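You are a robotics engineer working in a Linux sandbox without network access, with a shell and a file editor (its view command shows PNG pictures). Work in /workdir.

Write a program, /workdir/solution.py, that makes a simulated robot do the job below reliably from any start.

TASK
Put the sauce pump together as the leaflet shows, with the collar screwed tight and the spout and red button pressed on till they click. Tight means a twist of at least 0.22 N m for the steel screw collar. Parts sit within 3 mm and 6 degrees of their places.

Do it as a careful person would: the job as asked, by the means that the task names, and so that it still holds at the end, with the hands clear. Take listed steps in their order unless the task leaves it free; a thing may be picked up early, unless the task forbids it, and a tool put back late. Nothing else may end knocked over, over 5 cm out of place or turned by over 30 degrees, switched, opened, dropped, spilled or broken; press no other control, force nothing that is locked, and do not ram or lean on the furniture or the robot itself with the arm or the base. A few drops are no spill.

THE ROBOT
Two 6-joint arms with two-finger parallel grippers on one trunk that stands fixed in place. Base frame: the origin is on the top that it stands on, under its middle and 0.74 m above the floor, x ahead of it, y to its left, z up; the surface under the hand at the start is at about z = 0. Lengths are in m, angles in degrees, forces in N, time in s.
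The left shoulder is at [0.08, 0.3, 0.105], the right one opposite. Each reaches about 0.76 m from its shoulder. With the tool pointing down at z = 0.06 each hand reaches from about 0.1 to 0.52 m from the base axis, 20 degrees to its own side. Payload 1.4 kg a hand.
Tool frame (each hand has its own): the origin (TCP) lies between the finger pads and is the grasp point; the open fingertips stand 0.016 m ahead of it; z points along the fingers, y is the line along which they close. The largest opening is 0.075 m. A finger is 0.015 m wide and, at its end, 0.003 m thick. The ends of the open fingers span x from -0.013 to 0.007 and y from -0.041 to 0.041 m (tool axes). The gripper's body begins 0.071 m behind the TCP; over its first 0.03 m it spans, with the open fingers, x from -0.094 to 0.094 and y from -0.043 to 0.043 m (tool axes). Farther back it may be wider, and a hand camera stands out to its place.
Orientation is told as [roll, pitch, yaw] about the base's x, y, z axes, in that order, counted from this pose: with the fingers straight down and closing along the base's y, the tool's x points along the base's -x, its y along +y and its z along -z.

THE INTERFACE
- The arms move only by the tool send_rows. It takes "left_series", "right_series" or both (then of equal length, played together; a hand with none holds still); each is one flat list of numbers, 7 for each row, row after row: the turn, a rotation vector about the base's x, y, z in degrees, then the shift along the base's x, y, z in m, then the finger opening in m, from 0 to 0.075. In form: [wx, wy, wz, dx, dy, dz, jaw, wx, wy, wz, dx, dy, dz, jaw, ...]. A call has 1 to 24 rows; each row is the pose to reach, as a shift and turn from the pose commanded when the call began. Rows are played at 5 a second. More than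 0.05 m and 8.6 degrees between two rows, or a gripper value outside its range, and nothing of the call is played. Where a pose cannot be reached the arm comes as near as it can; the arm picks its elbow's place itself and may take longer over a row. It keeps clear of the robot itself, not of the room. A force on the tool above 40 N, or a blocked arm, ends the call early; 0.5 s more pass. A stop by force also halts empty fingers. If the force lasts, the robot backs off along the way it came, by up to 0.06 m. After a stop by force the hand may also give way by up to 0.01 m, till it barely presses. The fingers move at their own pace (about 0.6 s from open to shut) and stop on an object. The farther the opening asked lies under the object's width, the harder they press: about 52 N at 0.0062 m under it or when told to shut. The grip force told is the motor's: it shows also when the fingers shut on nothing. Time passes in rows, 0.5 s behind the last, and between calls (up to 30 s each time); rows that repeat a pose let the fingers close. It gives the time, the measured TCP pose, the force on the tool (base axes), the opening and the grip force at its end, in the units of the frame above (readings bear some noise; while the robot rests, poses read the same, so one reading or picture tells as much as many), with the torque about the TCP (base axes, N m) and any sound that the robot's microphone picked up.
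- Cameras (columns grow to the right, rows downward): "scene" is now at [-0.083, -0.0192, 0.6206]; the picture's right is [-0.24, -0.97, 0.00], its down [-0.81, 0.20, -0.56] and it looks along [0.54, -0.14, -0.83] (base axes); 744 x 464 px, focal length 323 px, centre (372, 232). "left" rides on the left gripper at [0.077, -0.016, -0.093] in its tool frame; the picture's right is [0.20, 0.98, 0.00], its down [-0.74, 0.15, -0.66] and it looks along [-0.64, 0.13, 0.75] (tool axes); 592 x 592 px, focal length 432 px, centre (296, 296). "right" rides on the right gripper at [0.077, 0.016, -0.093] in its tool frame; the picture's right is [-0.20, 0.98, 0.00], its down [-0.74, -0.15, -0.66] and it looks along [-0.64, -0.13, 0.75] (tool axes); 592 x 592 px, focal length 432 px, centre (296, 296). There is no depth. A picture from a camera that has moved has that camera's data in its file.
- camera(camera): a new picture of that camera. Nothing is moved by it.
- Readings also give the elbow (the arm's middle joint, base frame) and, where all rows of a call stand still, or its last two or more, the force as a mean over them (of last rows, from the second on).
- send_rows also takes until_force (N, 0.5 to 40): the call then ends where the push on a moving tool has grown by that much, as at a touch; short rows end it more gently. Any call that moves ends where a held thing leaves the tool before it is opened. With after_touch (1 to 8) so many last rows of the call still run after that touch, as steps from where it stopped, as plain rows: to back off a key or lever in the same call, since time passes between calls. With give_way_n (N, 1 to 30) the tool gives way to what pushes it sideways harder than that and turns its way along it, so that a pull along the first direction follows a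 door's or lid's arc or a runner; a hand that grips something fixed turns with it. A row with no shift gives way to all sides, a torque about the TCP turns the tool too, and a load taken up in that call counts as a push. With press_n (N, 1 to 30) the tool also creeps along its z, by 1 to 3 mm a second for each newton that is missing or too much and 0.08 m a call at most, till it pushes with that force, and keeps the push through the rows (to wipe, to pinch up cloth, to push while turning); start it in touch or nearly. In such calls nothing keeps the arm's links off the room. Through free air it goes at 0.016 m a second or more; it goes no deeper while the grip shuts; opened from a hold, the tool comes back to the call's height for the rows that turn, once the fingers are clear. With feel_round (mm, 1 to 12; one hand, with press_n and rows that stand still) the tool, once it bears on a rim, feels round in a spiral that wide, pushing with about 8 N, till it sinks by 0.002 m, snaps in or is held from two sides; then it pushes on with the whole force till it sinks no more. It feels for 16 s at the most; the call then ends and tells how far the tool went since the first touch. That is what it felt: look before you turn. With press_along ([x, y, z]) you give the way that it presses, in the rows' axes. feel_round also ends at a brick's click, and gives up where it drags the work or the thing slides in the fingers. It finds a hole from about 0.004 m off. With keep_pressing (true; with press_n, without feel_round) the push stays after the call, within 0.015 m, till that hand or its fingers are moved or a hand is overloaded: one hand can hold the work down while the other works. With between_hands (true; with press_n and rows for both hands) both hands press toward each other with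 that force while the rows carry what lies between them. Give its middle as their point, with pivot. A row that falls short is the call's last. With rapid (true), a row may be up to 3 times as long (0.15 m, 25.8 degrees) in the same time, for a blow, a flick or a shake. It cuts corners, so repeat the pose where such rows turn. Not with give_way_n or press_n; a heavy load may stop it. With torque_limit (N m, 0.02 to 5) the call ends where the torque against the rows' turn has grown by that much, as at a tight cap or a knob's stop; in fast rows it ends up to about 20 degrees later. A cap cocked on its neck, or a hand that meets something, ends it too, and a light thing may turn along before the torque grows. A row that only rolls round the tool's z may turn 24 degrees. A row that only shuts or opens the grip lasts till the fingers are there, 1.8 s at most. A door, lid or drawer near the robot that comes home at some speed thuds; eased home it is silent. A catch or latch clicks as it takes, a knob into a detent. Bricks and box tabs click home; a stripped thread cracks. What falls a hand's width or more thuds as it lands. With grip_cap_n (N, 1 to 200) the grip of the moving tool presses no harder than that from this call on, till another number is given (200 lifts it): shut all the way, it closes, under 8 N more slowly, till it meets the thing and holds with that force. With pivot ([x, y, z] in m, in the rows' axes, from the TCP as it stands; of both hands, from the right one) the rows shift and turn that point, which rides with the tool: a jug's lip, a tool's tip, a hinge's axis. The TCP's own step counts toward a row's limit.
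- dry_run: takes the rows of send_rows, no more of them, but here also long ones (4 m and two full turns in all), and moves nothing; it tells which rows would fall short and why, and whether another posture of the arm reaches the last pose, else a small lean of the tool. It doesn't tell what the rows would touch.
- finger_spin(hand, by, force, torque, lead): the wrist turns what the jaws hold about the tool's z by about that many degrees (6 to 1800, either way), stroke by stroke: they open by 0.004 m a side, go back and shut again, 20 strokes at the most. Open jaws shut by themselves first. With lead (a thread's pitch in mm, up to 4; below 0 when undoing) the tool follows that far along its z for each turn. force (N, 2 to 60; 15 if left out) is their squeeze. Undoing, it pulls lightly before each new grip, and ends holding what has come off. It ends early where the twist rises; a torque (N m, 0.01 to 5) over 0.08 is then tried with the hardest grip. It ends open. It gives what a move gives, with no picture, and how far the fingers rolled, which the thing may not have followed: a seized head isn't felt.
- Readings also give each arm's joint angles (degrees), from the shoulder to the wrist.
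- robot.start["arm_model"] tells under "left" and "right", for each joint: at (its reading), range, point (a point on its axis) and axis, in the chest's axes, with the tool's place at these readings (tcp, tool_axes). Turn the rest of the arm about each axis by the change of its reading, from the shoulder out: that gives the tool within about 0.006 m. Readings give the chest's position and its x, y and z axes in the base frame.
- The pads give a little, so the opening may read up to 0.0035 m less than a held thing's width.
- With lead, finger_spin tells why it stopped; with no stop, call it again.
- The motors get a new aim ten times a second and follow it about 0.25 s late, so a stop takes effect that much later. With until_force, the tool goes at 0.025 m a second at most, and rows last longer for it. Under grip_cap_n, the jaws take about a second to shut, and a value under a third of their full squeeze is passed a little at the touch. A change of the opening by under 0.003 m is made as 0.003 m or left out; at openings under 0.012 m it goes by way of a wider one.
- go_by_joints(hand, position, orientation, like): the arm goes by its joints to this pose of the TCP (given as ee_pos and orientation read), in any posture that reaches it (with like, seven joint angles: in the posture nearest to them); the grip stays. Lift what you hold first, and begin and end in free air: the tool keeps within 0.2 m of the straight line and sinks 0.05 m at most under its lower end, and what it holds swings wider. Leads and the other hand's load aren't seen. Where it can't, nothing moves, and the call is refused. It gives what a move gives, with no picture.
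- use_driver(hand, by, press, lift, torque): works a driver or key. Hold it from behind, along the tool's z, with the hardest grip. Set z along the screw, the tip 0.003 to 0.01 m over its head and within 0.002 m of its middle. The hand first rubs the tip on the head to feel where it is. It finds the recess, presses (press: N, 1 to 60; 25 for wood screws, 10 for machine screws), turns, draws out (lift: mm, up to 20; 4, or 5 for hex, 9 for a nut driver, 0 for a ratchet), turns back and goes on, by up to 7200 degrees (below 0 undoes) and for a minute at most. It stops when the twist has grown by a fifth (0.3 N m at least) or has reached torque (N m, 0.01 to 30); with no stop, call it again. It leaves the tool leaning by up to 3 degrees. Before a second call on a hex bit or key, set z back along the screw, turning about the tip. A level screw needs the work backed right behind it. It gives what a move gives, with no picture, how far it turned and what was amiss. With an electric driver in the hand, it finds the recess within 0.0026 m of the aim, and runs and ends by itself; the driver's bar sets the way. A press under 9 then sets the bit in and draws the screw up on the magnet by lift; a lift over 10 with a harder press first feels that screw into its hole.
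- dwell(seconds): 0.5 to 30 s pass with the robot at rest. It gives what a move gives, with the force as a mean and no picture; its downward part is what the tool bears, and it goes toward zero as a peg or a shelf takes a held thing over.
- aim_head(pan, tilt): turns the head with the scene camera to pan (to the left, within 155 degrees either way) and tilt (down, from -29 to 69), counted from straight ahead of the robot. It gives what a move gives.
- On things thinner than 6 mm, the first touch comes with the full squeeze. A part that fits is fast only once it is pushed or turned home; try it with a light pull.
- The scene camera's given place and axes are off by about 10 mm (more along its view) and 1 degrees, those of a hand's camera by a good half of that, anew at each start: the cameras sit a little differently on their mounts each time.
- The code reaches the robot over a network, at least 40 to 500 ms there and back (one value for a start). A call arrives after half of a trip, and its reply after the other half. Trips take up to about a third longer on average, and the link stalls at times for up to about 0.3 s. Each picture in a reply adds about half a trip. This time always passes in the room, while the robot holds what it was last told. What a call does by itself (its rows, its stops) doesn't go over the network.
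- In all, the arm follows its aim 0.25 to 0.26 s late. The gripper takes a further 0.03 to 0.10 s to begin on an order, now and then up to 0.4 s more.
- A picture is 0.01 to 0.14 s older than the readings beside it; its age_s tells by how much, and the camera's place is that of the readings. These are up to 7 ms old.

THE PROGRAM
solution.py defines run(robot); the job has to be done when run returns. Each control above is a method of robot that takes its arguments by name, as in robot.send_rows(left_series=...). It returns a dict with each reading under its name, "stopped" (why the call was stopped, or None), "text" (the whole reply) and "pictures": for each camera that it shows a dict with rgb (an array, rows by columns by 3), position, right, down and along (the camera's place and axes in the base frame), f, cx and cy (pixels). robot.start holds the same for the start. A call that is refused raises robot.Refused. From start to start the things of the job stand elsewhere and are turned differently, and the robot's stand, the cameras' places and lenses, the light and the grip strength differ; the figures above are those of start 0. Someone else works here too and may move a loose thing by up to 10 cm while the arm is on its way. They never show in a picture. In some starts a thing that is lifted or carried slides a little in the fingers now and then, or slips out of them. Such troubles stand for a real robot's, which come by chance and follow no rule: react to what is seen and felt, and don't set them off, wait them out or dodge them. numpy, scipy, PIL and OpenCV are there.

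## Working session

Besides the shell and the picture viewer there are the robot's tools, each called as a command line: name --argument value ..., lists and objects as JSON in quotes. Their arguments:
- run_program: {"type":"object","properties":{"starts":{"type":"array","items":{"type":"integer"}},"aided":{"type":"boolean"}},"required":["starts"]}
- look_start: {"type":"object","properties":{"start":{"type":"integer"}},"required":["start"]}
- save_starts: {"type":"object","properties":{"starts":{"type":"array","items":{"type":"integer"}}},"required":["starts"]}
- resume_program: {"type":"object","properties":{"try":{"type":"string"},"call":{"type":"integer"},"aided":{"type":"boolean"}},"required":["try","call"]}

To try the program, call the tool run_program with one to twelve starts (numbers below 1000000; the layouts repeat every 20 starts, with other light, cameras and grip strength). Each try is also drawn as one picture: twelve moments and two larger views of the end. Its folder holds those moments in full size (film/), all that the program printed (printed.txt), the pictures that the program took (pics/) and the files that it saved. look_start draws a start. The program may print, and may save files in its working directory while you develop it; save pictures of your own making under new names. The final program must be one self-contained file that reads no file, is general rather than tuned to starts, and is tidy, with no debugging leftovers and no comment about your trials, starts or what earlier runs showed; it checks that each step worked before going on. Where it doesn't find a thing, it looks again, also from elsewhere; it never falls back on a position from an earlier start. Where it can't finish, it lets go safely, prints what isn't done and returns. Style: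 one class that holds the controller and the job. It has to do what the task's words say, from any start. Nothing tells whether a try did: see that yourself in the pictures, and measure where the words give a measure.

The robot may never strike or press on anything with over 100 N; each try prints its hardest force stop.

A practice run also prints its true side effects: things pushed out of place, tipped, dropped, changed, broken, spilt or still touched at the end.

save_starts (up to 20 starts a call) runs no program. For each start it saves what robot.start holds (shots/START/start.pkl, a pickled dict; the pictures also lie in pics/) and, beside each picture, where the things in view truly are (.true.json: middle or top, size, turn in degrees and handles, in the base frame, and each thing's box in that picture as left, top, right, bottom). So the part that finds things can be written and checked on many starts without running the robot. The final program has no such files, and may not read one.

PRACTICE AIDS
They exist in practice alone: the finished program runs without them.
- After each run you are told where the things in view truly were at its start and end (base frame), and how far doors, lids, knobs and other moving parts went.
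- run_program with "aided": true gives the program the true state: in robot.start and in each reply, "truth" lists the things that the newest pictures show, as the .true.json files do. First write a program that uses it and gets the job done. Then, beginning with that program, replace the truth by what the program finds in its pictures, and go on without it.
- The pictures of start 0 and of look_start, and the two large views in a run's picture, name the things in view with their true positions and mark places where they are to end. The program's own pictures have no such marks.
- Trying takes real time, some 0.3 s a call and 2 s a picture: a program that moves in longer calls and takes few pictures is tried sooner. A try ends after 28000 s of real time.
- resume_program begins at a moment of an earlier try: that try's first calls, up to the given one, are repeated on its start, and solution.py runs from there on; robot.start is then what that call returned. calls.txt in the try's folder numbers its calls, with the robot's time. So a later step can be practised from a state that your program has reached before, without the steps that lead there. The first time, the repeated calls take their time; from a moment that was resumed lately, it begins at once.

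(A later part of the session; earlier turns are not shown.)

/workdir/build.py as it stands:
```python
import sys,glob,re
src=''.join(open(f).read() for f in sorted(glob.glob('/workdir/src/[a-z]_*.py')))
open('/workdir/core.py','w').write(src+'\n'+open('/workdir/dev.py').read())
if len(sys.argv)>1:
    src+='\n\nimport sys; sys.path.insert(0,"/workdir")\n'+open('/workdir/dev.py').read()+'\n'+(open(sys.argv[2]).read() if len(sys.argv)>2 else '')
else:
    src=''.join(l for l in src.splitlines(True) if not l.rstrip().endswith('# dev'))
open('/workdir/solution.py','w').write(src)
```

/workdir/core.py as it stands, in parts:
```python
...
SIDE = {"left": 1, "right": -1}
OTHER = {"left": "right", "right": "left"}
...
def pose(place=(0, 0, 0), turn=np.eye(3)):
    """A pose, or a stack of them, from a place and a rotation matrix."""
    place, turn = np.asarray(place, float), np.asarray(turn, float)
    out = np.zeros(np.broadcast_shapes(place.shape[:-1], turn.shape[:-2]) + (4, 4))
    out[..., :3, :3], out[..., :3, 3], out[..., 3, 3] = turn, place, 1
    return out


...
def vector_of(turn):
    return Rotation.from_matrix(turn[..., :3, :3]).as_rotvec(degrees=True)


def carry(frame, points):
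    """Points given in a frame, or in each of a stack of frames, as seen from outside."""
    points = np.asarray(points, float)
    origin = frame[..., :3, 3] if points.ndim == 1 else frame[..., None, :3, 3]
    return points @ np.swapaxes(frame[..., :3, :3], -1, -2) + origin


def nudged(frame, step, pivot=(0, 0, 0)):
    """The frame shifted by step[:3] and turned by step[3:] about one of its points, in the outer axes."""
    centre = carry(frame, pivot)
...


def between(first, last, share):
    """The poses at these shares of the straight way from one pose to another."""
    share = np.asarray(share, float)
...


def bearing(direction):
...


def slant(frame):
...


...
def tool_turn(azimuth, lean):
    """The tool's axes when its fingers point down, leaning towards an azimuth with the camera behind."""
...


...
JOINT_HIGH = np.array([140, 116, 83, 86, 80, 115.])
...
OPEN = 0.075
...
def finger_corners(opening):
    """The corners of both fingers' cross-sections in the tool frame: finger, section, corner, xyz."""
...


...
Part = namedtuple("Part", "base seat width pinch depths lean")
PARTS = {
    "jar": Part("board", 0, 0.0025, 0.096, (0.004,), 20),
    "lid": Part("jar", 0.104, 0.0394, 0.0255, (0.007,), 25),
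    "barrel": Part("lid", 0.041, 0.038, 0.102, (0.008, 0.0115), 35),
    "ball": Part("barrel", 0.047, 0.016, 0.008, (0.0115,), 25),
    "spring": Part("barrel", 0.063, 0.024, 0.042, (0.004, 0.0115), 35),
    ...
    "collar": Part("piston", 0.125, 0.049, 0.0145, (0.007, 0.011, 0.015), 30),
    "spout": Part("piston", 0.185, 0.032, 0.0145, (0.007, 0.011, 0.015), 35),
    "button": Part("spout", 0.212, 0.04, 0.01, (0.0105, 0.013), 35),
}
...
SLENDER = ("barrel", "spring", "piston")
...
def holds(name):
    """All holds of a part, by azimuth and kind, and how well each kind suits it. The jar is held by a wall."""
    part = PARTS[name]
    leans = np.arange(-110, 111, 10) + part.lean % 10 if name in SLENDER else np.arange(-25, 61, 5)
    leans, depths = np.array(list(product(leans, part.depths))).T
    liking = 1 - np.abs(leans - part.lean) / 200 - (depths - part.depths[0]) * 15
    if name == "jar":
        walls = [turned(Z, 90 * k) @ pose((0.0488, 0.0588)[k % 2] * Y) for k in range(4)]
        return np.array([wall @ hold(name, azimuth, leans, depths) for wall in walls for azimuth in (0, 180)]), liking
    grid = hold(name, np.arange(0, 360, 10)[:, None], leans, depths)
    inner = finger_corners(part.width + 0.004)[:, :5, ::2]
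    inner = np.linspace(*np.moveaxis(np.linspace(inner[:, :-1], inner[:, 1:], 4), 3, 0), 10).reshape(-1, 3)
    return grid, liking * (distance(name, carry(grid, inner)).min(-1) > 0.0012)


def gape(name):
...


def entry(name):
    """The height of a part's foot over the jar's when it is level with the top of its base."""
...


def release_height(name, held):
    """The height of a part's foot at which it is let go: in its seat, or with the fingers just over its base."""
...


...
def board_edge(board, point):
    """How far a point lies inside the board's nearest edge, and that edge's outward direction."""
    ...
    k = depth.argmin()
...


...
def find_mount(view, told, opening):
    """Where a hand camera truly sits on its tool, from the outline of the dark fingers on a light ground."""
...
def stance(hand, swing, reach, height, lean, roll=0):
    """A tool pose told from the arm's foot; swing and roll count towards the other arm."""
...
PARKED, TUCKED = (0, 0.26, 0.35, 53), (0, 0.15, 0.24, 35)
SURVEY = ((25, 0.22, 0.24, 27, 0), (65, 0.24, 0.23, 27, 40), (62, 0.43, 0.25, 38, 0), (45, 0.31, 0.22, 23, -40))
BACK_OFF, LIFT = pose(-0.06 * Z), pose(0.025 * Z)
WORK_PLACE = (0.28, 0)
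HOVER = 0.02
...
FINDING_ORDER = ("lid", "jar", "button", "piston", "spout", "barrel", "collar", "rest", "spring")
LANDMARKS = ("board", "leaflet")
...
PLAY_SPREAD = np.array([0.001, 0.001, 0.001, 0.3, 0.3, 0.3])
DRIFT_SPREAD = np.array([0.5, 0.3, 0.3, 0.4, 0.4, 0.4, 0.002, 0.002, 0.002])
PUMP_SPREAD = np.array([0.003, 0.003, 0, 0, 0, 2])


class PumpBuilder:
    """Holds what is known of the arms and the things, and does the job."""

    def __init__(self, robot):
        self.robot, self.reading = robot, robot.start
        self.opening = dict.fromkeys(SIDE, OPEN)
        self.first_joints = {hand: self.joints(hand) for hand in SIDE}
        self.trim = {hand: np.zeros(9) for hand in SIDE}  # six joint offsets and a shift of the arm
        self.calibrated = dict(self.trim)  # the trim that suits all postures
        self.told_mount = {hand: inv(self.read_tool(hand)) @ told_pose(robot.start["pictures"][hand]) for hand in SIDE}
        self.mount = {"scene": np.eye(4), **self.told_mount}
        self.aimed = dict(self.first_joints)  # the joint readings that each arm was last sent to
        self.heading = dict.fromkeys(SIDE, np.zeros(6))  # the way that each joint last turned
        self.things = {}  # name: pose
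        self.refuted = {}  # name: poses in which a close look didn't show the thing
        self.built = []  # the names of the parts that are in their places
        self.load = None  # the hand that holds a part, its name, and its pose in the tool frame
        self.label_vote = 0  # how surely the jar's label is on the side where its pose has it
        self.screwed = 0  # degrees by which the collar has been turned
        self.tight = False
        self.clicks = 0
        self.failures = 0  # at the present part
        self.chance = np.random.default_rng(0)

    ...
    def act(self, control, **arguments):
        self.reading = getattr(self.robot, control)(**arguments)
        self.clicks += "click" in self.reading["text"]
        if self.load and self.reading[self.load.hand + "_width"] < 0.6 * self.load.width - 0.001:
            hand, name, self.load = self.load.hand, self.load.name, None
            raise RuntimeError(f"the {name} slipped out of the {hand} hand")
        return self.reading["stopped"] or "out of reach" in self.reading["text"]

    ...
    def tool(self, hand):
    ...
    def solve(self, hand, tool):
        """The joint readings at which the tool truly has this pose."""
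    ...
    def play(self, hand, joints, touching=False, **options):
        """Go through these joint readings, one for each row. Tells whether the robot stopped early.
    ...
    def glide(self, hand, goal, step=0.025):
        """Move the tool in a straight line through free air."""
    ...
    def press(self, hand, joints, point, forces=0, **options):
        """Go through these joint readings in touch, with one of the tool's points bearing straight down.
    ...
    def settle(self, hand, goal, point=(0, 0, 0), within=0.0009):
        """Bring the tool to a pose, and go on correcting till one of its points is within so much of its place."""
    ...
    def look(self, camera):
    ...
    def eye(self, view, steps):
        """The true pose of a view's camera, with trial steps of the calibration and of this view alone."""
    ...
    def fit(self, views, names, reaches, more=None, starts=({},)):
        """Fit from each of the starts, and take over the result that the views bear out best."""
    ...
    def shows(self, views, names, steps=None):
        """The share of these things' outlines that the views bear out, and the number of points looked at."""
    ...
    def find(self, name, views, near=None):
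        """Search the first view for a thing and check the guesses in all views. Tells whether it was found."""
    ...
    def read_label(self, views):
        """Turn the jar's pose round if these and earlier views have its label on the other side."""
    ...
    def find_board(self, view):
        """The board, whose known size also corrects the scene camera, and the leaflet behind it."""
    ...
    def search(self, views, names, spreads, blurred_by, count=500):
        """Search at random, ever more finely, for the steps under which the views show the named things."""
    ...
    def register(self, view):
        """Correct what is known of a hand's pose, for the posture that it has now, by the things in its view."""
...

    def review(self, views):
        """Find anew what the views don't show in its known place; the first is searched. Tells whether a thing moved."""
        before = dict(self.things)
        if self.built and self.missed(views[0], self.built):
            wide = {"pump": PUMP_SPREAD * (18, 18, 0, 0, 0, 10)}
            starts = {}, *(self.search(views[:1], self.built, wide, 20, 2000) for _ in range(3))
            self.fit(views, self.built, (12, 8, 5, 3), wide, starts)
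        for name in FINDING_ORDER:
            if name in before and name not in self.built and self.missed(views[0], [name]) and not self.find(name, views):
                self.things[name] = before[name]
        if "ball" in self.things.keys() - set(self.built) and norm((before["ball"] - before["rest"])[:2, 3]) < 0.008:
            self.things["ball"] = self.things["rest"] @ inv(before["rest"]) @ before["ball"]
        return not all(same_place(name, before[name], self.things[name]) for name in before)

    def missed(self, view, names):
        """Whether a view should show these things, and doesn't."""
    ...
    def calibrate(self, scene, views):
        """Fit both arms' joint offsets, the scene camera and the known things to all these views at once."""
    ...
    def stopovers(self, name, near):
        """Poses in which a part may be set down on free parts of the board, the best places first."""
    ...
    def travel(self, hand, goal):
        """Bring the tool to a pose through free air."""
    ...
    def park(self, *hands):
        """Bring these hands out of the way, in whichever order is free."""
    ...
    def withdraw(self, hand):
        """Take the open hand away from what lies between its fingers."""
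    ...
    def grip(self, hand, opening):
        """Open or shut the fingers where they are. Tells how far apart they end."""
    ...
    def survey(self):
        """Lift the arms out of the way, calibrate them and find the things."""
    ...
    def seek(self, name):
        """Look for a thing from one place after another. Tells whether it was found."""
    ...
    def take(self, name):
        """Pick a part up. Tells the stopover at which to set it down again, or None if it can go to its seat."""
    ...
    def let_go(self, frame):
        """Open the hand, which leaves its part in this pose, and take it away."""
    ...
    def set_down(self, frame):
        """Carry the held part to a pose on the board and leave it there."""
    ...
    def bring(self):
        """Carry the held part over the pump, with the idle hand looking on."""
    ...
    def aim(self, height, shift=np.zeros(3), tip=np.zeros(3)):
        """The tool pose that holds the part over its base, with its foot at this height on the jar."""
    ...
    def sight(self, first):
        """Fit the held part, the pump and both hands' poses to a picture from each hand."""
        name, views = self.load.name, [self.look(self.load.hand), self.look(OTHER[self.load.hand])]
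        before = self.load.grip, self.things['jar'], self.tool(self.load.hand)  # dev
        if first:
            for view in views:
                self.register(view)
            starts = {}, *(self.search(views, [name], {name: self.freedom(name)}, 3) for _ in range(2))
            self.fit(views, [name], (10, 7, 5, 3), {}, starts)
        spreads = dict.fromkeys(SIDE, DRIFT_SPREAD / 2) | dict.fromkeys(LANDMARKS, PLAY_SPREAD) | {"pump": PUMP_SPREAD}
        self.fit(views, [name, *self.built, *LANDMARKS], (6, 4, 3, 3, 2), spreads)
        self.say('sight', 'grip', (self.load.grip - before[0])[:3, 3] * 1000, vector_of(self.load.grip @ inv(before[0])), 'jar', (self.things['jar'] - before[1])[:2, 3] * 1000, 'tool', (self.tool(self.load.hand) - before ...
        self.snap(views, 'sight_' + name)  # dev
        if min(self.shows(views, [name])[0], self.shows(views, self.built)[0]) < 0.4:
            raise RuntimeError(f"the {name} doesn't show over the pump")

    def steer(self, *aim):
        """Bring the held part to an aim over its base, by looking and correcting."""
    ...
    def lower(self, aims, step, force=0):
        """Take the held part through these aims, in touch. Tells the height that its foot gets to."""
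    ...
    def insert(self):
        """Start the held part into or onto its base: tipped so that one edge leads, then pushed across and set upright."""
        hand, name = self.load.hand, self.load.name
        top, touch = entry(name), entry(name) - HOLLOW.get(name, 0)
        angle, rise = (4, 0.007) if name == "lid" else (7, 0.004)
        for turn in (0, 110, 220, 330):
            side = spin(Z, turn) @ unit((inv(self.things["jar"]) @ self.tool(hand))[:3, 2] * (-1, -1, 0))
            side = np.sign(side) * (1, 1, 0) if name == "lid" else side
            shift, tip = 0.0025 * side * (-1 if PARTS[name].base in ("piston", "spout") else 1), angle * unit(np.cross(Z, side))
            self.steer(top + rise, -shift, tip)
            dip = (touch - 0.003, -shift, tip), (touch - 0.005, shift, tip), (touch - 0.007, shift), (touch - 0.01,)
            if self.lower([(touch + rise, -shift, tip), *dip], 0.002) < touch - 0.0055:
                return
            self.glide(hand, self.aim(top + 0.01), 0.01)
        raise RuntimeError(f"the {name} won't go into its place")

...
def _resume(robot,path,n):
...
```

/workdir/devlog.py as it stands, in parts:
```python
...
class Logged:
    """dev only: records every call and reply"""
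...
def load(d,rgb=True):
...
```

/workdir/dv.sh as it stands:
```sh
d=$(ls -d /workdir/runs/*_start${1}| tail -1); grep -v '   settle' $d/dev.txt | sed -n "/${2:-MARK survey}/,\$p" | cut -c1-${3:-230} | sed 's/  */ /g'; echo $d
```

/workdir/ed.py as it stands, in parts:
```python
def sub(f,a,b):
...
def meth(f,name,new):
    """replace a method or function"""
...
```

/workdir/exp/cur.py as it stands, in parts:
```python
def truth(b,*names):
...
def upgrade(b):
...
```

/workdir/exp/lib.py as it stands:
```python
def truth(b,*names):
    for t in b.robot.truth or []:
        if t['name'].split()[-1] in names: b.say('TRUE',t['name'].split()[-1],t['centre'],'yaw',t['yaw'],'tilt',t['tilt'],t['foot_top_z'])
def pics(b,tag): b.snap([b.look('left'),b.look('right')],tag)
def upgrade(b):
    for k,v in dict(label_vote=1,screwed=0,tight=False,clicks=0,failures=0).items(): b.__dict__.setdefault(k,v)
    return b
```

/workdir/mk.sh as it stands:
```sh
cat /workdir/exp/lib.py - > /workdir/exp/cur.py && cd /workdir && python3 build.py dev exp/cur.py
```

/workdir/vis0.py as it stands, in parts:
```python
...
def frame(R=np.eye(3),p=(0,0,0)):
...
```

View /workdir/v/m.png

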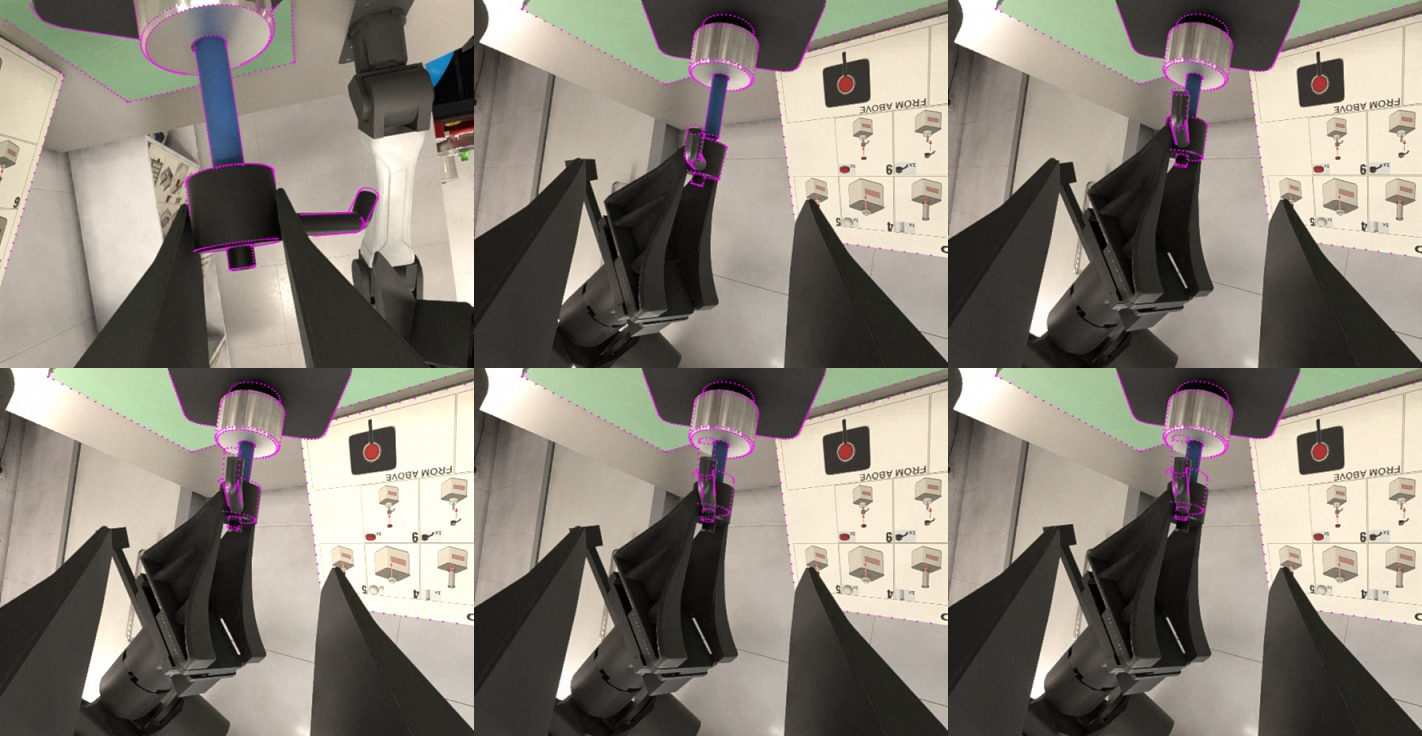

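```bash
cd /workdir && export OMP_NUM_THREADS=1 OPENBLAS_NUM_THREADS=1 && python3 - <<'E'
from devlog import load
L=load('runs/028_start14',False)
for n,nm,kw,r in L:
    if 'snap' in r.get('text',''): print({k:v for k,v in r.items() if k not in('truth','pictures')})
E
python3 - <<'E'
from ed import *
sub('a','Part("piston", 0.185,','Part("piston", 0.184,'); sub('a','Part("spout", 0.212,','Part("spout", 0.21,')
sub('a','''    inner = finger_corners(''','''    if name == "spout":
        liking = liking - 0.3 * np.abs(grid[..., 1, 1])
    inner = finger_corners(''')
sub('c','''        self.screwed = 0  # degrees by which the collar has been turned
        self.tight = False
''','')
sub('c','''self.clicks += "click" in self.reading["text"]''','''self.clicks += any(sound in self.reading["text"] for sound in ("click", "snap"))''')
sub('c','''PUMP_SPREAD = np.array([0.003, 0.003, 0, 0, 0, 2])
''','''PUMP_SPREAD = np.array([0.003, 0.003, 0, 0, 0, 2])
SEAT_SPREAD = np.array([0.002, 0.002, 0.003, 2, 2, 2])
THREAD, PITCH = 0.0095, 0.003
TIGHT = 0.3  # N m: the twist asked for, with a margin for the joints' friction
''')
sub('d','''        if self.built and self.missed(views[0], self.built):
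            wide = {"pump": PUMP_SPREAD * (18, 18, 0, 0, 0, 10)}
            starts = {}, *(self.search(views[:1], self.built, wide, 20, 2000) for _ in range(3))
            self.fit(views, self.built, (12, 8, 5, 3), wide, starts)
''','''        if self.built and self.missed(views[0], self.built):
            self.find_pump(views, 0.055, 20)
''')
sub('d','''    def review(self, views):''','''    def find_pump(self, views, shift, turn):
        """Search the first view for the pump, which may have been shifted and turned by about so much."""
        spreads = {"pump": np.array([shift, shift, 0, 0, 0, turn])}
        starts = {}, *(self.search(views[:1], self.built, spreads, 8 + 200 * shift, 2000) for _ in range(3))
        self.fit(views, self.built, (12, 8, 5, 3), spreads, starts)

    def fit_pump(self, views, names, more=None):
        """Fit the pump, the named parts and the hands' poses to close views. Tells how well the pump shows in them."""
        spreads = {view.camera: DRIFT_SPREAD / 2 for view in views} | dict.fromkeys(LANDMARKS, PLAY_SPREAD)
        self.fit(views, [*names, *self.built, *LANDMARKS], (6, 4, 3, 3, 2), spreads | {"pump": PUMP_SPREAD} | (more or {}))
        return self.shows(views, self.built)[0]

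    def review(self, views):''')
sub('g','''        spreads = dict.fromkeys(SIDE, DRIFT_SPREAD / 2) | dict.fromkeys(LANDMARKS, PLAY_SPREAD) | {"pump": PUMP_SPREAD}
        self.fit(views, [name, *self.built, *LANDMARKS], (6, 4, 3, 3, 2), spreads)
''','''        share = self.fit_pump(views, [name])
''')
sub('g','''if min(self.shows(views, [name])[0], self.shows(views, self.built)[0]) < 0.4:''','''if min(share, self.shows(views, [name])[0]) < 0.4:''')
open('src/h_job.py','w').write('''
    def push_home(self):
        """Press the held part down ever harder till it clicks."""
        hand, name, clicks = self.load.hand, self.load.name, self.clicks
        joints, point = self.solve(hand, self.aim(PARTS[name].seat)[None]), self.load.grip[:3, 3]
        for force in (6, 12, 16, 20, 25, 30, 35):
            self.press(hand, joints.repeat(3, 0), point, force)
            self.tell(hand, f'push {force} {self.held()[:3, 3] * 1000}')  # dev
            if self.clicks > clicks:
                break
        self.press(hand, self.joints(hand)[None].repeat(2, 0), point)
        if self.clicks == clicks:
            raise RuntimeError(f"the {name} doesn't click")

    def inspect(self, name):
        """Look from both hands at a part that has just been let go, and count it as loose if it isn't in its place."""
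        views = [self.look(hand) for hand in SIDE]
        self.fit_pump(views, [], {name: SEAT_SPREAD})
        self.read_label(views)
        (share, count), frame = self.shows(views, [name]), inv(self.things["jar"]) @ self.things[name]
        self.say('inspect', name, round(share, 2), count, frame[:3, 3] * 1000, slant(frame).round(1), 'label', round(self.label_vote, 2))  # dev
        self.snap(views, 'inspect_' + name)  # dev
        missing = count > 30 and share < 0.3
        astray = share > 0.5 and (abs(frame[2, 3] - PARTS[name].seat) > 0.0028 or slant(frame) > (2.5 if name == "lid" else 6))
        if missing or astray:
            self.built.remove(name)
            if missing:
                del self.things[name]
            raise RuntimeError(f"the {name} isn't in its place")

    def seat(self):
        """Put the held part, which hangs over the pump, into its place and let it go."""
        name = self.load.name
        height = PARTS[name].seat + THREAD * (name == "collar")
        depth = max(height - 0.0015, release_height(name, inv(self.load.grip)) * (name in ("ball", *SLENDER)))
        if name == "ball":
            self.steer(depth + 0.005)
        else:
            self.insert()
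        if name in ("spout", "button"):
            self.push_home()
        elif self.lower([(depth,)], 0.005) > depth + 0.005:
            raise RuntimeError(f"the {name} is stuck above its place")
        self.built.append(name)
        self.let_go(self.aim(height) @ self.load.grip)
        if name in ("lid", "barrel", "piston"):
            self.inspect(name)

    def stroke(self):
        """The hand that can turn the collar farthest at a time, and its holds along that clockwise stroke."""
        (grid, liking), options = holds("collar"), []
        grid, liking = grid[:, ::3], liking[:, ::3]
        for hand in SIDE:
            tools = pose(self.things["collar"][:3, 3]) @ grid
            ease = np.minimum(*(self.ease(hand, step, OPEN, ("collar",)) for step in (tools, tools @ BACK_OFF)))
            for count in range(4, 13):
                merit = np.min([np.roll(ease, step, 0) for step in range(count)], 0) * liking * count
                first, kind = np.unravel_index(merit.argmax(), merit.shape)
                options.append((merit.max(), hand, grid[first - np.arange(count), kind]))
        merit, hand, stroke = max(options, key=lambda option: option[0])
        self.say('stroke', hand, round(merit, 1), len(stroke), round(180 - slant(stroke[0])))  # dev
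        if merit <= 0:
            raise RuntimeError("no hand can turn the collar")
        return hand, stroke

    def twist(self, hand, tools, force):
        """Turn the gripped collar along these tool poses while pressing it down. Tells whether it has come tight."""
        point = carry(inv(tools[0]), self.things["collar"][:3, 3])
        joints = self.line(hand, tools, 0.005, 4)
        self.press(hand, joints[:1].repeat(2, 0), point, force)
        idle = self.reading[hand + "_wrist_torque"][2]
        stopped = self.press(hand, joints, point, force, torque_limit=TIGHT)
        self.tell(hand, f'twist {idle}')  # dev
        twists = []
        while (stopped or self.reading[hand + "_wrist_torque"][2] > TIGHT) and len(twists) < 3:
            further = nudged(self.tool(hand), np.r_[0, 0, 0, -5 * Z], point)
            self.press(hand, self.line(hand, [self.tool(hand), further], 0.005, 2), point, force)
            twists.append(self.reading[hand + "_wrist_torque"][2] - max(idle, 0))
            self.tell(hand, 'further')  # dev
        self.press(hand, self.joints(hand)[None].repeat(2, 0), point)
        return len(twists) == 3 and np.median(twists) > TIGHT

    def screw(self):
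        """Screw the collar down stroke by stroke till it is tight."""
        hand, stroke = self.stroke()
        self.park(OTHER[hand])
        self.opening[hand], force, tight = OPEN, 6, False
        self.travel(hand, pose(self.things["collar"][:3, 3]) @ stroke[0] @ BACK_OFF)
        self.register(self.look(hand))
        for count in range(30):
            jar, view = self.things["jar"], self.look(hand)
            share = self.fit_pump([view], [], {"collar": SEAT_SPREAD * (0.2, 0.2, 0.5, 0.2, 0.2, 0)})
            self.say('screw', round(share, 2), (inv(self.things['jar']) @ self.things['collar'])[:3, 3] * 1000, (self.things['jar'] - jar)[:2, 3] * 1000, round(bearing(self.things['jar'][:3, 0]), 1))  # dev
            self.snap([view], 'screw')  # dev
            if share < 0.5:
                break
            tools = pose(self.things["collar"][:3, 3]) @ stroke
            self.settle(hand, tools[0], within=0.0012)
            self.grip(hand, 0)
            try:
                tight = self.twist(hand, tools, force)
            finally:
                self.grip(hand, OPEN)
            if tight:
                break
            above = (inv(jar) @ self.things["collar"])[2, 3] - PARTS["collar"].seat
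            self.things["collar"] = pose(-np.clip(above, 0, PITCH * len(stroke) / 36) * Z) @ self.things["collar"]
            self.play(hand, self.solve(hand, tools[::-1]))
        self.withdraw(hand)
        self.park(hand)
        self.find_pump([self.look("scene")], 0.005, 15)
        if not tight:
            raise RuntimeError("the collar isn't tight yet")

    def stand_jar(self):
        """See that the jar stands level and well on the board, where both hands can work on it."""
        for _ in range(4):
            jar = self.things.get("jar")
            if jar is not None and slant(jar) < 2 and board_edge(self.things["board"], jar[:3, 3])[0] > 0.032 \\
                    and norm(jar[:2, 3] - WORK_PLACE) < 0.16:
                self.built.append("jar")
                return
            self.set_down(self.take("jar"))
            self.park(*SIDE)
            self.find("jar", [self.look("scene")])
        raise RuntimeError("the jar doesn't stand well")

    def add(self, name):
        """Do what is left of one step of the leaflet."""
        if name == "jar":
            self.stand_jar()
        for _ in range(4):
            if name not in self.built:
                stopover = None if self.load else self.take(name)
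                if stopover is None:
                    self.bring()
                    self.seat()
                else:
                    self.set_down(stopover)
        if name not in self.built:
            raise RuntimeError(f"no hold suits the {name}")
        if name == "collar":
            self.screw()

    def put_aside(self):
        """Set the held part down wherever there is room."""
        hand, name, held = self.load.hand, self.load.name, inv(self.load.grip)
        frames = np.array(list(self.stopovers(name, self.tool(hand)[:2, 3])))
        ease = np.minimum(*(self.ease(hand, frames @ held @ step, gape(name), (name,)) for step in (np.eye(4), BACK_OFF)))
        if ease.any():
            self.set_down(frames[ease.argmax()])

    def recover(self):
        """Get clear after a trouble, and see what has changed."""
        if self.load and self.built and norm(self.held()[:2, 3]) < 0.02:
            self.glide(self.load.hand, self.aim(entry(self.load.name) + HOVER), 0.01)
        self.park(*SIDE)
        self.review([self.look("scene")])
        if self.load and (self.failures > 1 or self.load.name == "jar"):
            self.put_aside()

    def build(self):
        """Do the whole job."""
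        self.survey()
        self.mark('survey')  # dev
        self.finish()

    def finish(self):
        for name in list(PARTS)[len(self.built):]:
            for self.failures in range(8):
                try:
                    if self.failures:
                        self.recover()
                    self.add(name)
                    self.mark(name)  # dev
                    break
                except (RuntimeError, self.robot.Refused) as trouble:
                    print(f"{name}: {trouble}")
                    self.say('TROUBLE', name, trouble)  # dev
                    self.mark(f'trouble_{self.robot.n}')  # dev
            else:
                print(f"Not done: the {name} and what follows it.")
                return
        self.park(*SIDE)
''')
meth('c','line','''
    def line(self, hand, tools, step, turn=7):
        """Joint readings, a step and a turn apart at the most, that take the tool along straight lines through these poses."""
        way = [tools[0]]
        for goal in tools[1:]:
            count = 1 + int(max(norm((goal - way[-1])[:3, 3]) / step, norm(vector_of(goal @ inv(way[-1]))) / turn))
            way.extend(between(way[-1], goal, np.arange(1, count + 1) / count))
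        return self.solve(hand, np.array(way[1:]))
''')
E
sh mk.sh <<'E'
def run(robot):
    b=upgrade(_resume(robot,'/workdir/runs/028_start14/st_clicked.pkl',397)); h=b.load.hand
    b.press(h,b.joints(h)[None].repeat(2,0),np.zeros(3)); b.built.append('spout'); b.let_go(b.aim(0.184)@b.load.grip)
    b.finish(); b.look('scene'); truth(b,'spout','button','piston')
E
```

```text
{'stopped': None, 'text': "t: 562.4\nleft_ee_pos: [0.132, 0.0717, 0.2619]\nleft_orientation: [5.9, -45.2, -56.5]\nleft_contact_force: [0.2, 0.9, 0.2]\nleft_mean force: [-0.15, 0.46, -0.69]\nleft_wrist_torque: [0.03, 0.0, 0.01]\nleft_width: 0.0751\nleft_grasp_force: 0.0\nleft_joint angles: [86.5, -26.7, 0.0, 100.3, 67.7, 116.3, 23.1]\nleft_elbow: [0.054, 0.398, 0.341]\nright_ee_pos: [0.2267, -0.0638, 0.2123]\nright_orientation: [0.0, -41.3, 91.1]\nright_contact_force: [-0.4, -0.1, 15.0]\nright_mean force: [0.61, 0.41, 15.4]\nright_wrist_torque: [0.24, -0.01, -0.01]\nright_width: 0.0308\nright_grasp_force: 57.5\nright_joint angles: [43.5, -15.0, 0.0, 102.7, 61.7, 60.9, -39.4]\nright_elbow: [0.0249, -0.3329, 0.3602]\nright joints allow a turn about the tool's z of: [170.0, -80.0]\nchest position: [-0.0003, -0.0001, 0.1051]\nchest axes: [[1.0, 0.0, 0.0001], [0.0, 1.0, 0.0], [-0.0001, 0.0, 1.0]]\nhead pan, tilt: [0.0, 55.0]\nheard: snap", 't': 562.4, 'left_ee_pos': [0.132, 0.0717, 0.2619], 'left_orientation': [5.9, -45.2, -56.5], 'left_contact_force': [0.2, 0.9, 0.2], 'left_mean force': [-0.15, 0.46, -0.69], 'left_wrist_torque': [0.03, 0.0, 0.01], 'left_width': 0.0751, 'left_grasp_force': 0.0, 'left_joint angles': [86.5, -26.7, 0.0, 100.3, 67.7, 116.3, 23.1], 'left_elbow': [0.054, 0.398, 0.341], 'right_ee_pos': [0.2267, -0.0638, 0.2123], 'right_orientation': [0.0, -41.3, 91.1], 'right_contact_force':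 [-0.4, -0.1, 15.0], 'right_mean force': [0.61, 0.41, 15.4], 'right_wrist_torque': [0.24, -0.01, -0.01], 'right_width': 0.0308, 'right_grasp_force': 57.5, 'right_joint angles': [43.5, -15.0, 0.0, 102.7, 61.7, 60.9, -39.4], 'right_elbow': [0.0249, -0.3329, 0.3602], "right joints allow a turn about the tool's z of": [170.0, -80.0], 'chest position': [-0.0003, -0.0001, 0.1051], 'chest axes': [[1.0, 0.0, 0.0001], [0.0, 1.0, 0.0], [-0.0001, 0.0, 1.0]], 'head pan, tilt': [0.0, 55.0], 'heard': 'snap'}
```

resume_program --try "028_start14" --call 397 --aided true

```text
start 14: the program ran to its end; ended at 719 s after 115 calls; force stops 0; side effects: none; picture: runs/029_start14/film.png
truly, at the start (base frame, m): steel pump jar middle [0.223, -0.048, 0.068], turned -89.0 degrees; black pump lid middle [0.345, 0.122, 0.029], turned -89.0 degrees; white pump barrel middle [0.287, 0.227, 0.065], turned -168.0 degrees; steel valve ball middle [0.225, 0.104, 0.03], turned -89.0 degrees; steel spring middle [0.22, 0.164, 0.04], turned 73.0 degrees; blue piston middle [0.329, -0.241, 0.052], turned -111.0 degrees; steel screw collar middle [0.381, -0.312, 0.025], turned -135.0 degrees; black pump spout middle [0.185, -0.338, 0.029], turned -130.0 degrees; red push button middle [0.191, -0.152, 0.02], turned -68.0 degrees; ball rest middle [0.225, 0.104, 0.018], turned -89.0 degrees; green prep board middle [0.304, -0.045, 0.006], turned -89.0 degrees; sauce pump leaflet middle [0.559, 0.024, 0.133], turned -89.0 degrees
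truly, at the end (base frame, m): steel pump jar middle [0.216, -0.05, 0.068], turned -132.0 degrees; black pump lid middle [0.217, -0.05, 0.133], turned -134.0 degrees; blue piston middle [0.216, -0.05, 0.17], turned -113.0 degrees; steel screw collar middle [0.217, -0.05, 0.15], turned -141.0 degrees; black pump spout middle [0.194, -0.029, 0.213], turned -134.0 degrees; red push button middle [0.216, -0.05, 0.23], turned -101.0 degrees; ball rest middle [0.226, 0.103, 0.017], turned -91.0 degrees; green prep board middle [0.304, -0.044, 0.006], turned -89.0 degrees
button: the button won't go into its place
```

```bash
cd /workdir && sh dv.sh 14 . 260
```

```text
[400 574s] take button right 0.92 lean 40 False
[404 580s] seen 0.88 [-0.2 -0. 0. ] [-0.4 -0.2 -0.2 -0.4 0.4 0.2 -0.2 -1.7 0.5]
[407 585s] shut tcp [ 195.3 -160.9 30.1] F [ 0.7 -1. 1.2] T [14. 1. -3.] w 38.9 g 58 | 
[409 591s] watch left 0.97 -50.0 50.0 0.27 0.99
[413 595s] sight grip [-2.6 -0.3 1. ] [ 0. -0.1 0.1] jar [-1.3 -1. ] tool [ 1.4 -0.8 0. ] [85 80 68 69 75 78] at [ -4.1 3.7 237.9]
[418 602s] sight grip [ 0.3 0.1 -0.4] [-0. -0.2 -0. ] jar [ 0.2 -0.2] tool [-0.5 0.2 -0.5] [85 78 69 75 76 80] at [ 2.6 -0.5 220.9]
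[419 606s] lower [ -2.3 0.6 212.5][0.8 0.1] tcp [216.2 -58.1 241.5] F [-0.1 -0.4 1.6] T [-4. 3. 0.] w 38.9 g 58 | 
[422 607s] sight grip [-0. -0. 0.1] [ 0. 0. -0.] jar [0.2 0. ] tool [ 1.4 -0.3 0.4] [86 74 66 70 76 78] at [ 1.9 1.2 223.2]
[425 610s] sight grip [-0.1 -0. 0.2] [-0. 0. 0.] jar [ 0. -0.3] tool [-0.5 0.1 0.4] [85 74 72 72 80 77] at [ -1.4 1.5 222. ]
[429 613s] sight grip [-0. 0. 0.] [-0. -0.1 0. ] jar [-0.2 0.2] tool [ 0.6 -0. 0. ] [85 74 72 75 81 80] at [ -1.1 3.3 221.2]
[433 616s] sight grip [-0. -0. 0.1] [ 0. 0.1 -0. ] jar [ 0.2 -0.2] tool [-0.5 -0. 0.1] [83 73 69 75 79 79] at [ -1.3 2.1 221.2]
[434 620s] lower [ -2.2 -0.9 213.2][1.2 0.5] tcp [214.9 -57.8 242.2] F [0.4 0. 1.8] T [-3. 3. -4.] w 38.9 g 58 | 
[437 621s] sight grip [ 0.1 0.1 -0.1] [-0.1 0.1 0. ] jar [0. 0.3] tool [-0.4 0.1 -0.4] [86 78 70 74 80 79] at [ 1.5 1.2 222.3]
[440 625s] sight grip [ 0. -0.4 0.1] [ 0.4 0.4 -0.2] jar [ 0.1 -0.2] tool [ 0.4 0.3 -0.4] [87 83 69 74 77 76] at [ -1.9 -1.9 221.1]
[441 629s] lower [ -2.7 -0.8 212.3][1.3 0.1] tcp [215.1 -57.1 241.3] F [-0.7 -0.1 3. ] T [-2. 4. -3.] w 38.9 g 58 | 
[444 630s] sight grip [-0. 0.4 -0.1] [-0.3 -0.3 0.2] jar [-0.1 -0.3] tool [-0.8 -0.2 0.2] [81 83 69 72 77 78] at [ 4.9 0.4 223.1]
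[447 634s] sight grip [ 0. 0. -0.1] [ 0. -0. -0.] jar [-0. 0.2] tool [ 0.3 -0.3 -0.4] [86 82 71 73 80 80] at [ 2.8 -1.1 221.7]
[448 638s] lower [ -2.1 -0.3 212.7][0.6 0.1] tcp [215.5 -57.9 241.7] F [ 0.1 -0.3 1.4] T [-2. -4. 2.] w 38.9 g 58 | 
[449 639s] TROUBLE button the button won't go into its place
[449 639s] MARK trouble_449
[454 650s] watch left 0.97 -50.0 50.0 0.27 0.96
[458 654s] sight grip [-0.2 -0.3 0.5] [ 0.2 0.5 -0.1] jar [ 0. -0.4] tool [ 1.7 -1.9 0.5] [83 80 75 76 80 81] at [ -2.3 1. 236.8]
[462 660s] sight grip [ 0.2 0.3 -0.5] [-0.2 -0.5 0. ] jar [-0. -0.2] tool [-0.6 0.1 -0.7] [85 74 72 75 79 80] at [ 4. 0.3 220.6]
[465 662s] sight grip [ 0.1 0. -0. ] [-0. 0.1 0. ] jar [-0.2 0.4] tool [ 0.3 -0.1 -0. ] [86 72 71 74 79 79] at [ 3. 1.6 220.7]
[470 665s] sight grip [ 0. 0. -0.] [-0. 0. 0.] jar [-0. 0.1] tool [ 0.4 -0. 0.2] [88 77 72 75 80 80] at [ 2.2 0.8 222.8]
[475 673s] lower [ -1.3 0. 212.6][ 1. -0.1] tcp [215.8 -59.4 241.5] F [-0.6 0.1 1.3] T [ 1. 0. -5.] w 38.9 g 58 | 
[478 674s] sight grip [ 0. -0.1 0.1] [ 0.1 0.1 -0. ] jar [ 0.2 -0.2] tool [-0.4 0.7 0.1] [81 84 69 77 78 80] at [ 3.3 0.7 221.7]
[482 679s] sight grip [-0.1 0. 0. ] [-0. -0.2 0. ] jar [-0.1 0.1] tool [ 0.3 -0.3 0.3] [84 73 76 76 82 81] at [ -1. 3.2 222.3]
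[485 680s] sight grip [ 0. 0. -0.] [-0. 0. 0.] jar [ 0.2 -0.3] tool [-0.1 -0. -0. ] [83 70 73 77 81 81] at [ 0. 2.4 221.8]
[489 683s] sight grip [ 0.1 0. -0.1] [-0. -0. 0.] jar [-0.1 0.1] tool [-0.2 -0.1 0.1] [83 71 74 75 83 81] at [ -0.8 2.2 220.6]
[490 687s] lower [ -1.7 -0.6 213.1][1.1 0.4] tcp [215.9 -59. 242.1] F [-0.3 -0.4 3.3] T [-2. 2. -3.] w 38.9 g 58 | 
[493 688s] sight grip [ 0.1 -0.1 0. ] [ 0.1 0.3 -0.1] jar [-0.1 0.1] tool [-0.5 0.4 -0.5] [84 82 70 76 80 80] at [ 1.3 0.8 221.4]
[496 692s] sight grip [-0.2 0.1 0.1] [-0.1 -0.3 0. ] jar [-0.3 0.1] tool [ 0.3 -0. -0.2] [87 85 71 77 79 79] at [ -1.4 -1.5 221.6]
[497 696s] lower [ -1.8 -1. 212.4][ 0.8 -0.3] tcp [215.1 -58.5 241.4] F [-0.6 -0.6 2.4] T [-1. 4. 0.] w 38.9 g 58 | 
[500 697s] sight grip [ 0.1 -0.1 0.1] [ 0.1 0.3 -0. ] jar [ 0.1 -0. ] tool [ 0.2 -0.5 0.4] [80 84 71 76 79 80] at [ 3.1 0.5 222.8]
[503 701s] sight grip [-0. -0. -0.1] [ 0. -0.1 -0. ] jar [ 0.1 -0.1] tool [-0.1 -0.2 -0.9] [87 83 71 75 79 80] at [ 3.1 -0.7 221.9]
[504 705s] lower [ -2. 1.4 212.1][0.7 0.1] tcp [217.2 -60.1 241.2] F [0.9 0.9 1.8] T [-2. -5. -1.] w 38.9 g 58 | 
[505 706s] push 6 [ 0.5 1.7 210.7] tcp [215.8 -61.8 239.8] F [-0.6 -0.3 6.3] T [ 2. -2. 0.] w 38.9 g 58 | 
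[506 708s] push 12 [ 2.9 1.5 208.5] tcp [214.1 -63.3 237.7] F [ 0.3 -0.3 13.4] T [ 3. -12. -2.] w 38.9 g 58 | heard: snap
[509 712s] MARK button
[512 718s] TRUE piston [0.216, -0.05, 0.17] yaw -113.0 tilt 0 [0.13, 0.21]
[512 718s] TRUE spout [0.194, -0.029, 0.213] yaw -134.0 tilt 0 [0.196, 0.23]
[512 718s] TRUE button [0.216, -0.05, 0.23] yaw -101.0 tilt 0 [0.222, 0.237]
/workdir/runs/029_start14
```

```bash
cd /workdir && export OMP_NUM_THREADS=1 OPENBLAS_NUM_THREADS=1 && python3 - <<'E'
from ed import *
sub('c','''any(sound in self.reading["text"] for sound in ("click", "snap"))''','''any(sound in self.reading.get("heard", "") for sound in ("click", "snap"))''')
sub('g','''0.002) < touch - 0.0055:''','''0.002) < touch - (0.0035 if name == "button" else 0.0055):''')
meth('f','survey','''
    def raise_arms(self):
        """Lift both hands straight up from the table, park them, and point the head at the work place."""
        for hand in SIDE:
            place = self.tool(hand)[:3, 3]
            rising = pose(place + np.linspace(0.02, 0.11, 5)[:, None] * Z, tool_turn(0, [1, 4, 10, 16, 22]))
            self.play(hand, np.minimum(self.solve(hand, rising), JOINT_HIGH - 2))
            self.play(hand, [self.solve(hand, stance(hand, *PARKED))])
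        self.act("aim_head", pan=0, tilt=55)

    def survey(self):
        """Calibrate the arms and cameras by views from well above the table, and find the things."""
        views = []
        for hand in SIDE:
            self.mount[hand] = find_mount(self.look(hand), self.told_mount[hand], self.reading[hand + "_width"])[0]
            for swing, *numbers in SURVEY:
                self.play(hand, [self.solve(hand, stance(hand, swing - 3 * self.failures, *numbers))])
                views.append(self.look(hand))
            self.play(hand, [self.solve(hand, stance(hand, *PARKED))])
        scene = self.look("scene")
        if not (self.find_board(scene) and self.find("lid", [scene]) and self.find("jar", [scene]) and self.calibrate(scene, views)):
            self.things = {}
            raise RuntimeError("the work place isn't as expected")
        for name in FINDING_ORDER:
            self.find(name, [scene, *views])
        for name in FINDING_ORDER:
            if name not in self.things and not any(self.find(name, [view, scene]) for view in views):
                self.seek(name)
        if "rest" in self.things:
            self.things["ball"] = pose(0.01 * Z) @ self.things["rest"]
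        self.snap([scene, views[0], views[3]], 'survey')  # dev
        self.mark('survey')  # dev
''')
sub('h','''        if name == "jar":
            self.stand_jar()
        for _ in range(4):''','''        if not self.things:
            self.survey()
        if name == "jar":
            self.stand_jar()
        for _ in range(4):''')
s=open('src/h_job.py').read()
s=s[:s.index('    def build(self):')]+'''    def persist(self, name):
        """Try one step of the leaflet till it is done. Tells whether it is."""
        for self.failures in range(8):
            try:
                if self.failures:
                    self.recover()
                self.add(name)
                self.mark(name)  # dev
                return True
            except (RuntimeError, self.robot.Refused) as trouble:
                print(f"Trouble with the {name}: {trouble}")
                self.say('TROUBLE', name, trouble)  # dev
                self.mark(f'trouble_{self.robot.n}')  # dev
        return False

    def build(self):
        """Do the whole job, and leave the hands empty and clear."""
        self.raise_arms()
        left = list(PARTS)
        while left and self.persist(left[0]):
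            left.pop(0)
        try:
            self.recover() if self.load else self.park(*SIDE)
        except (RuntimeError, self.robot.Refused) as trouble:
            print(f"Trouble with getting clear: {trouble}")
        print("Not done: " + ", ".join(left) if left else "The pump is put together.")


def run(robot):
    PumpBuilder(robot).build()
'''
open('src/h_job.py','w').write(s)
E
cat >> exp/lib.py <<'E'
def ending(b):
    b.snap([b.look('scene')],'end'); truth(b,*PARTS); b.say('END')
def whole(robot):
    b=PumpBuilder(Logged(robot))
    b.build(); ending(b)
def onward(robot,d,tag,n,recover=False):
    b=upgrade(_resume(robot,f'/workdir/runs/{d}/st_{tag}.pkl',n))
    if recover: b.recover()
    for name in list(PARTS)[len(b.built):]:
        if not b.persist(name): break
    b.park(*SIDE); ending(b)
E
sh mk.sh <<'E'
def run(robot): whole(robot)
E
```

```text
(no output)
```

run_program --starts '[2,10,12]' --aided true

```text
start 2: the program ran to its end; ended at 803 s after 360 calls; force stops 0; side effects: none; picture: runs/030_start2/film.png
truly, at the start (base frame, m): steel pump jar middle [0.284, 0.116, 0.068], turned -153.0 degrees; black pump lid middle [0.415, 0.298, 0.029], turned 88.0 degrees; white pump barrel middle [0.323, 0.252, 0.065], turned -106.0 degrees; steel valve ball middle [0.267, 0.256, 0.03], turned -90.0 degrees; steel spring middle [0.426, 0.459, 0.04], turned 127.0 degrees; blue piston middle [0.427, 0.097, 0.052], turned -20.0 degrees; steel screw collar middle [0.371, -0.197, 0.025], turned 61.0 degrees; black pump spout middle [0.286, -0.16, 0.029], turned 165.0 degrees; red push button middle [0.467, -0.18, 0.02], turned -108.0 degrees; ball rest middle [0.267, 0.256, 0.018], turned -90.0 degrees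; green prep board middle [0.342, 0.106, 0.006], turned -90.0 degrees; sauce pump leaflet middle [0.608, 0.101, 0.133], turned -94.0 degrees
truly, at the end (base frame, m): steel pump jar middle [0.276, 0.114, 0.068], turned -169.0 degrees; black pump lid middle [0.276, 0.114, 0.133], turned 9.0 degrees; white pump barrel middle [0.275, 0.114, 0.105], turned -172.0 degrees; blue piston middle [0.275, 0.114, 0.17], turned -13.0 degrees; steel screw collar middle [0.276, 0.114, 0.15], turned 88.0 degrees; black pump spout middle [0.286, -0.16, 0.029], turned 165.0 degrees; red push button middle [0.467, -0.18, 0.02], turned -108.0 degrees; ball rest middle [0.268, 0.255, 0.018], turned -90.0 degrees; green prep board middle [0.343, 0.106, 0.006], turned -90.0 degrees; sauce pump leaflet middle [0.608, 0.101, 0.133], turned -94.0 degrees
Trouble with the collar: the collar isn't tight yet
Trouble with the collar: the collar isn't tight yet
Trouble with the collar: the collar isn't tight yet
Trouble with the collar: the collar isn't tight yet
Trouble with the collar: the collar isn't tight yet
Trouble with the collar: the collar isn't tight yet
Trouble with the collar: the collar isn't tight yet
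Trouble with the collar: the collar isn't tight yet
Not done: collar, spout, button

start 10: the program ran to its end; ended at 791 s after 449 calls; force stops 0; side effects: none; picture: runs/030_start10/film.png
truly, at the start (base frame, m): steel pump jar middle [0.31, -0.01, 0.068], turned -90.0 degrees; black pump lid middle [0.424, 0.192, 0.029], turned -107.0 degrees; white pump barrel middle [0.448, 0.306, 0.065], turned 61.0 degrees; steel valve ball middle [0.265, 0.14, 0.03], turned -90.0 degrees; steel spring middle [0.214, 0.07, 0.04], turned 158.0 degrees; blue piston middle [0.455, 0.041, 0.052], turned 158.0 degrees; steel screw collar middle [0.375, -0.233, 0.025], turned 19.0 degrees; black pump spout middle [0.319, -0.377, 0.029], turned -26.0 degrees; red push button middle [0.224, -0.137, 0.02], turned -34.0 degrees; ball rest middle [0.265, 0.14, 0.018], turned -90.0 degrees; green prep board middle [0.34, -0.01, 0.006], turned -90.0 degrees; sauce pump leaflet middle [0.61, -0.01, 0.133], turned -90.0 degrees
truly, at the end (base frame, m): steel pump jar middle [0.272, -0.009, 0.068], turned 159.0 degrees; black pump lid middle [0.272, -0.009, 0.133], turned 157.0 degrees; blue piston middle [0.272, -0.009, 0.17], turned 22.0 degrees; steel screw collar middle [0.272, -0.009, 0.15], turned -56.0 degrees; black pump spout middle [0.319, -0.377, 0.029], turned -26.0 degrees; red push button middle [0.224, -0.137, 0.02], turned -34.0 degrees; ball rest middle [0.267, 0.141, 0.018], turned -91.0 degrees; green prep board middle [0.34, -0.01, 0.006], turned -90.0 degrees
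Trouble with the collar: the collar isn't tight yet
Trouble with the collar: the collar isn't tight yet
Trouble with the collar: the collar isn't tight yet
Trouble with the collar: the collar isn't tight yet
Trouble with the collar: the collar isn't tight yet
Trouble with the collar: the collar isn't tight yet
Trouble with the collar: the collar isn't tight yet
Trouble with the collar: the collar isn't tight yet
Not done: collar, spout, button

start 12: the program ran to its end; ended at 770 s after 413 calls; force stops 0; side effects: none; picture: runs/030_start12/film.png
truly, at the start (base frame, m): steel pump jar middle [0.219, -0.047, 0.068], turned -162.0 degrees; black pump lid middle [0.393, 0.083, 0.029], turned -87.0 degrees; white pump barrel middle [0.343, 0.293, 0.065], turned -53.0 degrees; steel valve ball middle [0.213, 0.076, 0.03], turned -88.0 degrees; steel spring middle [0.258, 0.157, 0.04], turned -154.0 degrees; blue piston middle [0.395, -0.014, 0.052], turned -44.0 degrees; steel screw collar middle [0.322, -0.369, 0.025], turned 108.0 degrees; red push button middle [0.422, -0.328, 0.02], turned -53.0 degrees; green prep board middle [0.293, -0.071, 0.006], turned -88.0 degrees; sauce pump leaflet middle [0.56, -0.06, 0.133], turned -90.0 degrees; ball rest middle [0.213, 0.076, 0.018], turned -88.0 degrees
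truly, at the end (base frame, m): steel pump jar middle [0.22, -0.043, 0.068], turned -167.0 degrees; black pump lid middle [0.219, -0.042, 0.133], turned -167.0 degrees; blue piston middle [0.219, -0.042, 0.17], turned -52.0 degrees; steel screw collar middle [0.219, -0.042, 0.15], turned 150.0 degrees; black pump spout middle [0.21, -0.012, 0.213], turned -162.0 degrees; red push button middle [0.219, -0.042, 0.23], turned -1.0 degrees; ball rest middle [0.213, 0.076, 0.018], turned -88.0 degrees; green prep board middle [0.293, -0.071, 0.006], turned -88.0 degrees; sauce pump leaflet middle [0.56, -0.06, 0.133], turned -90.0 degrees
Trouble with the collar: the collar is stuck above its place
The pump is put together.
```

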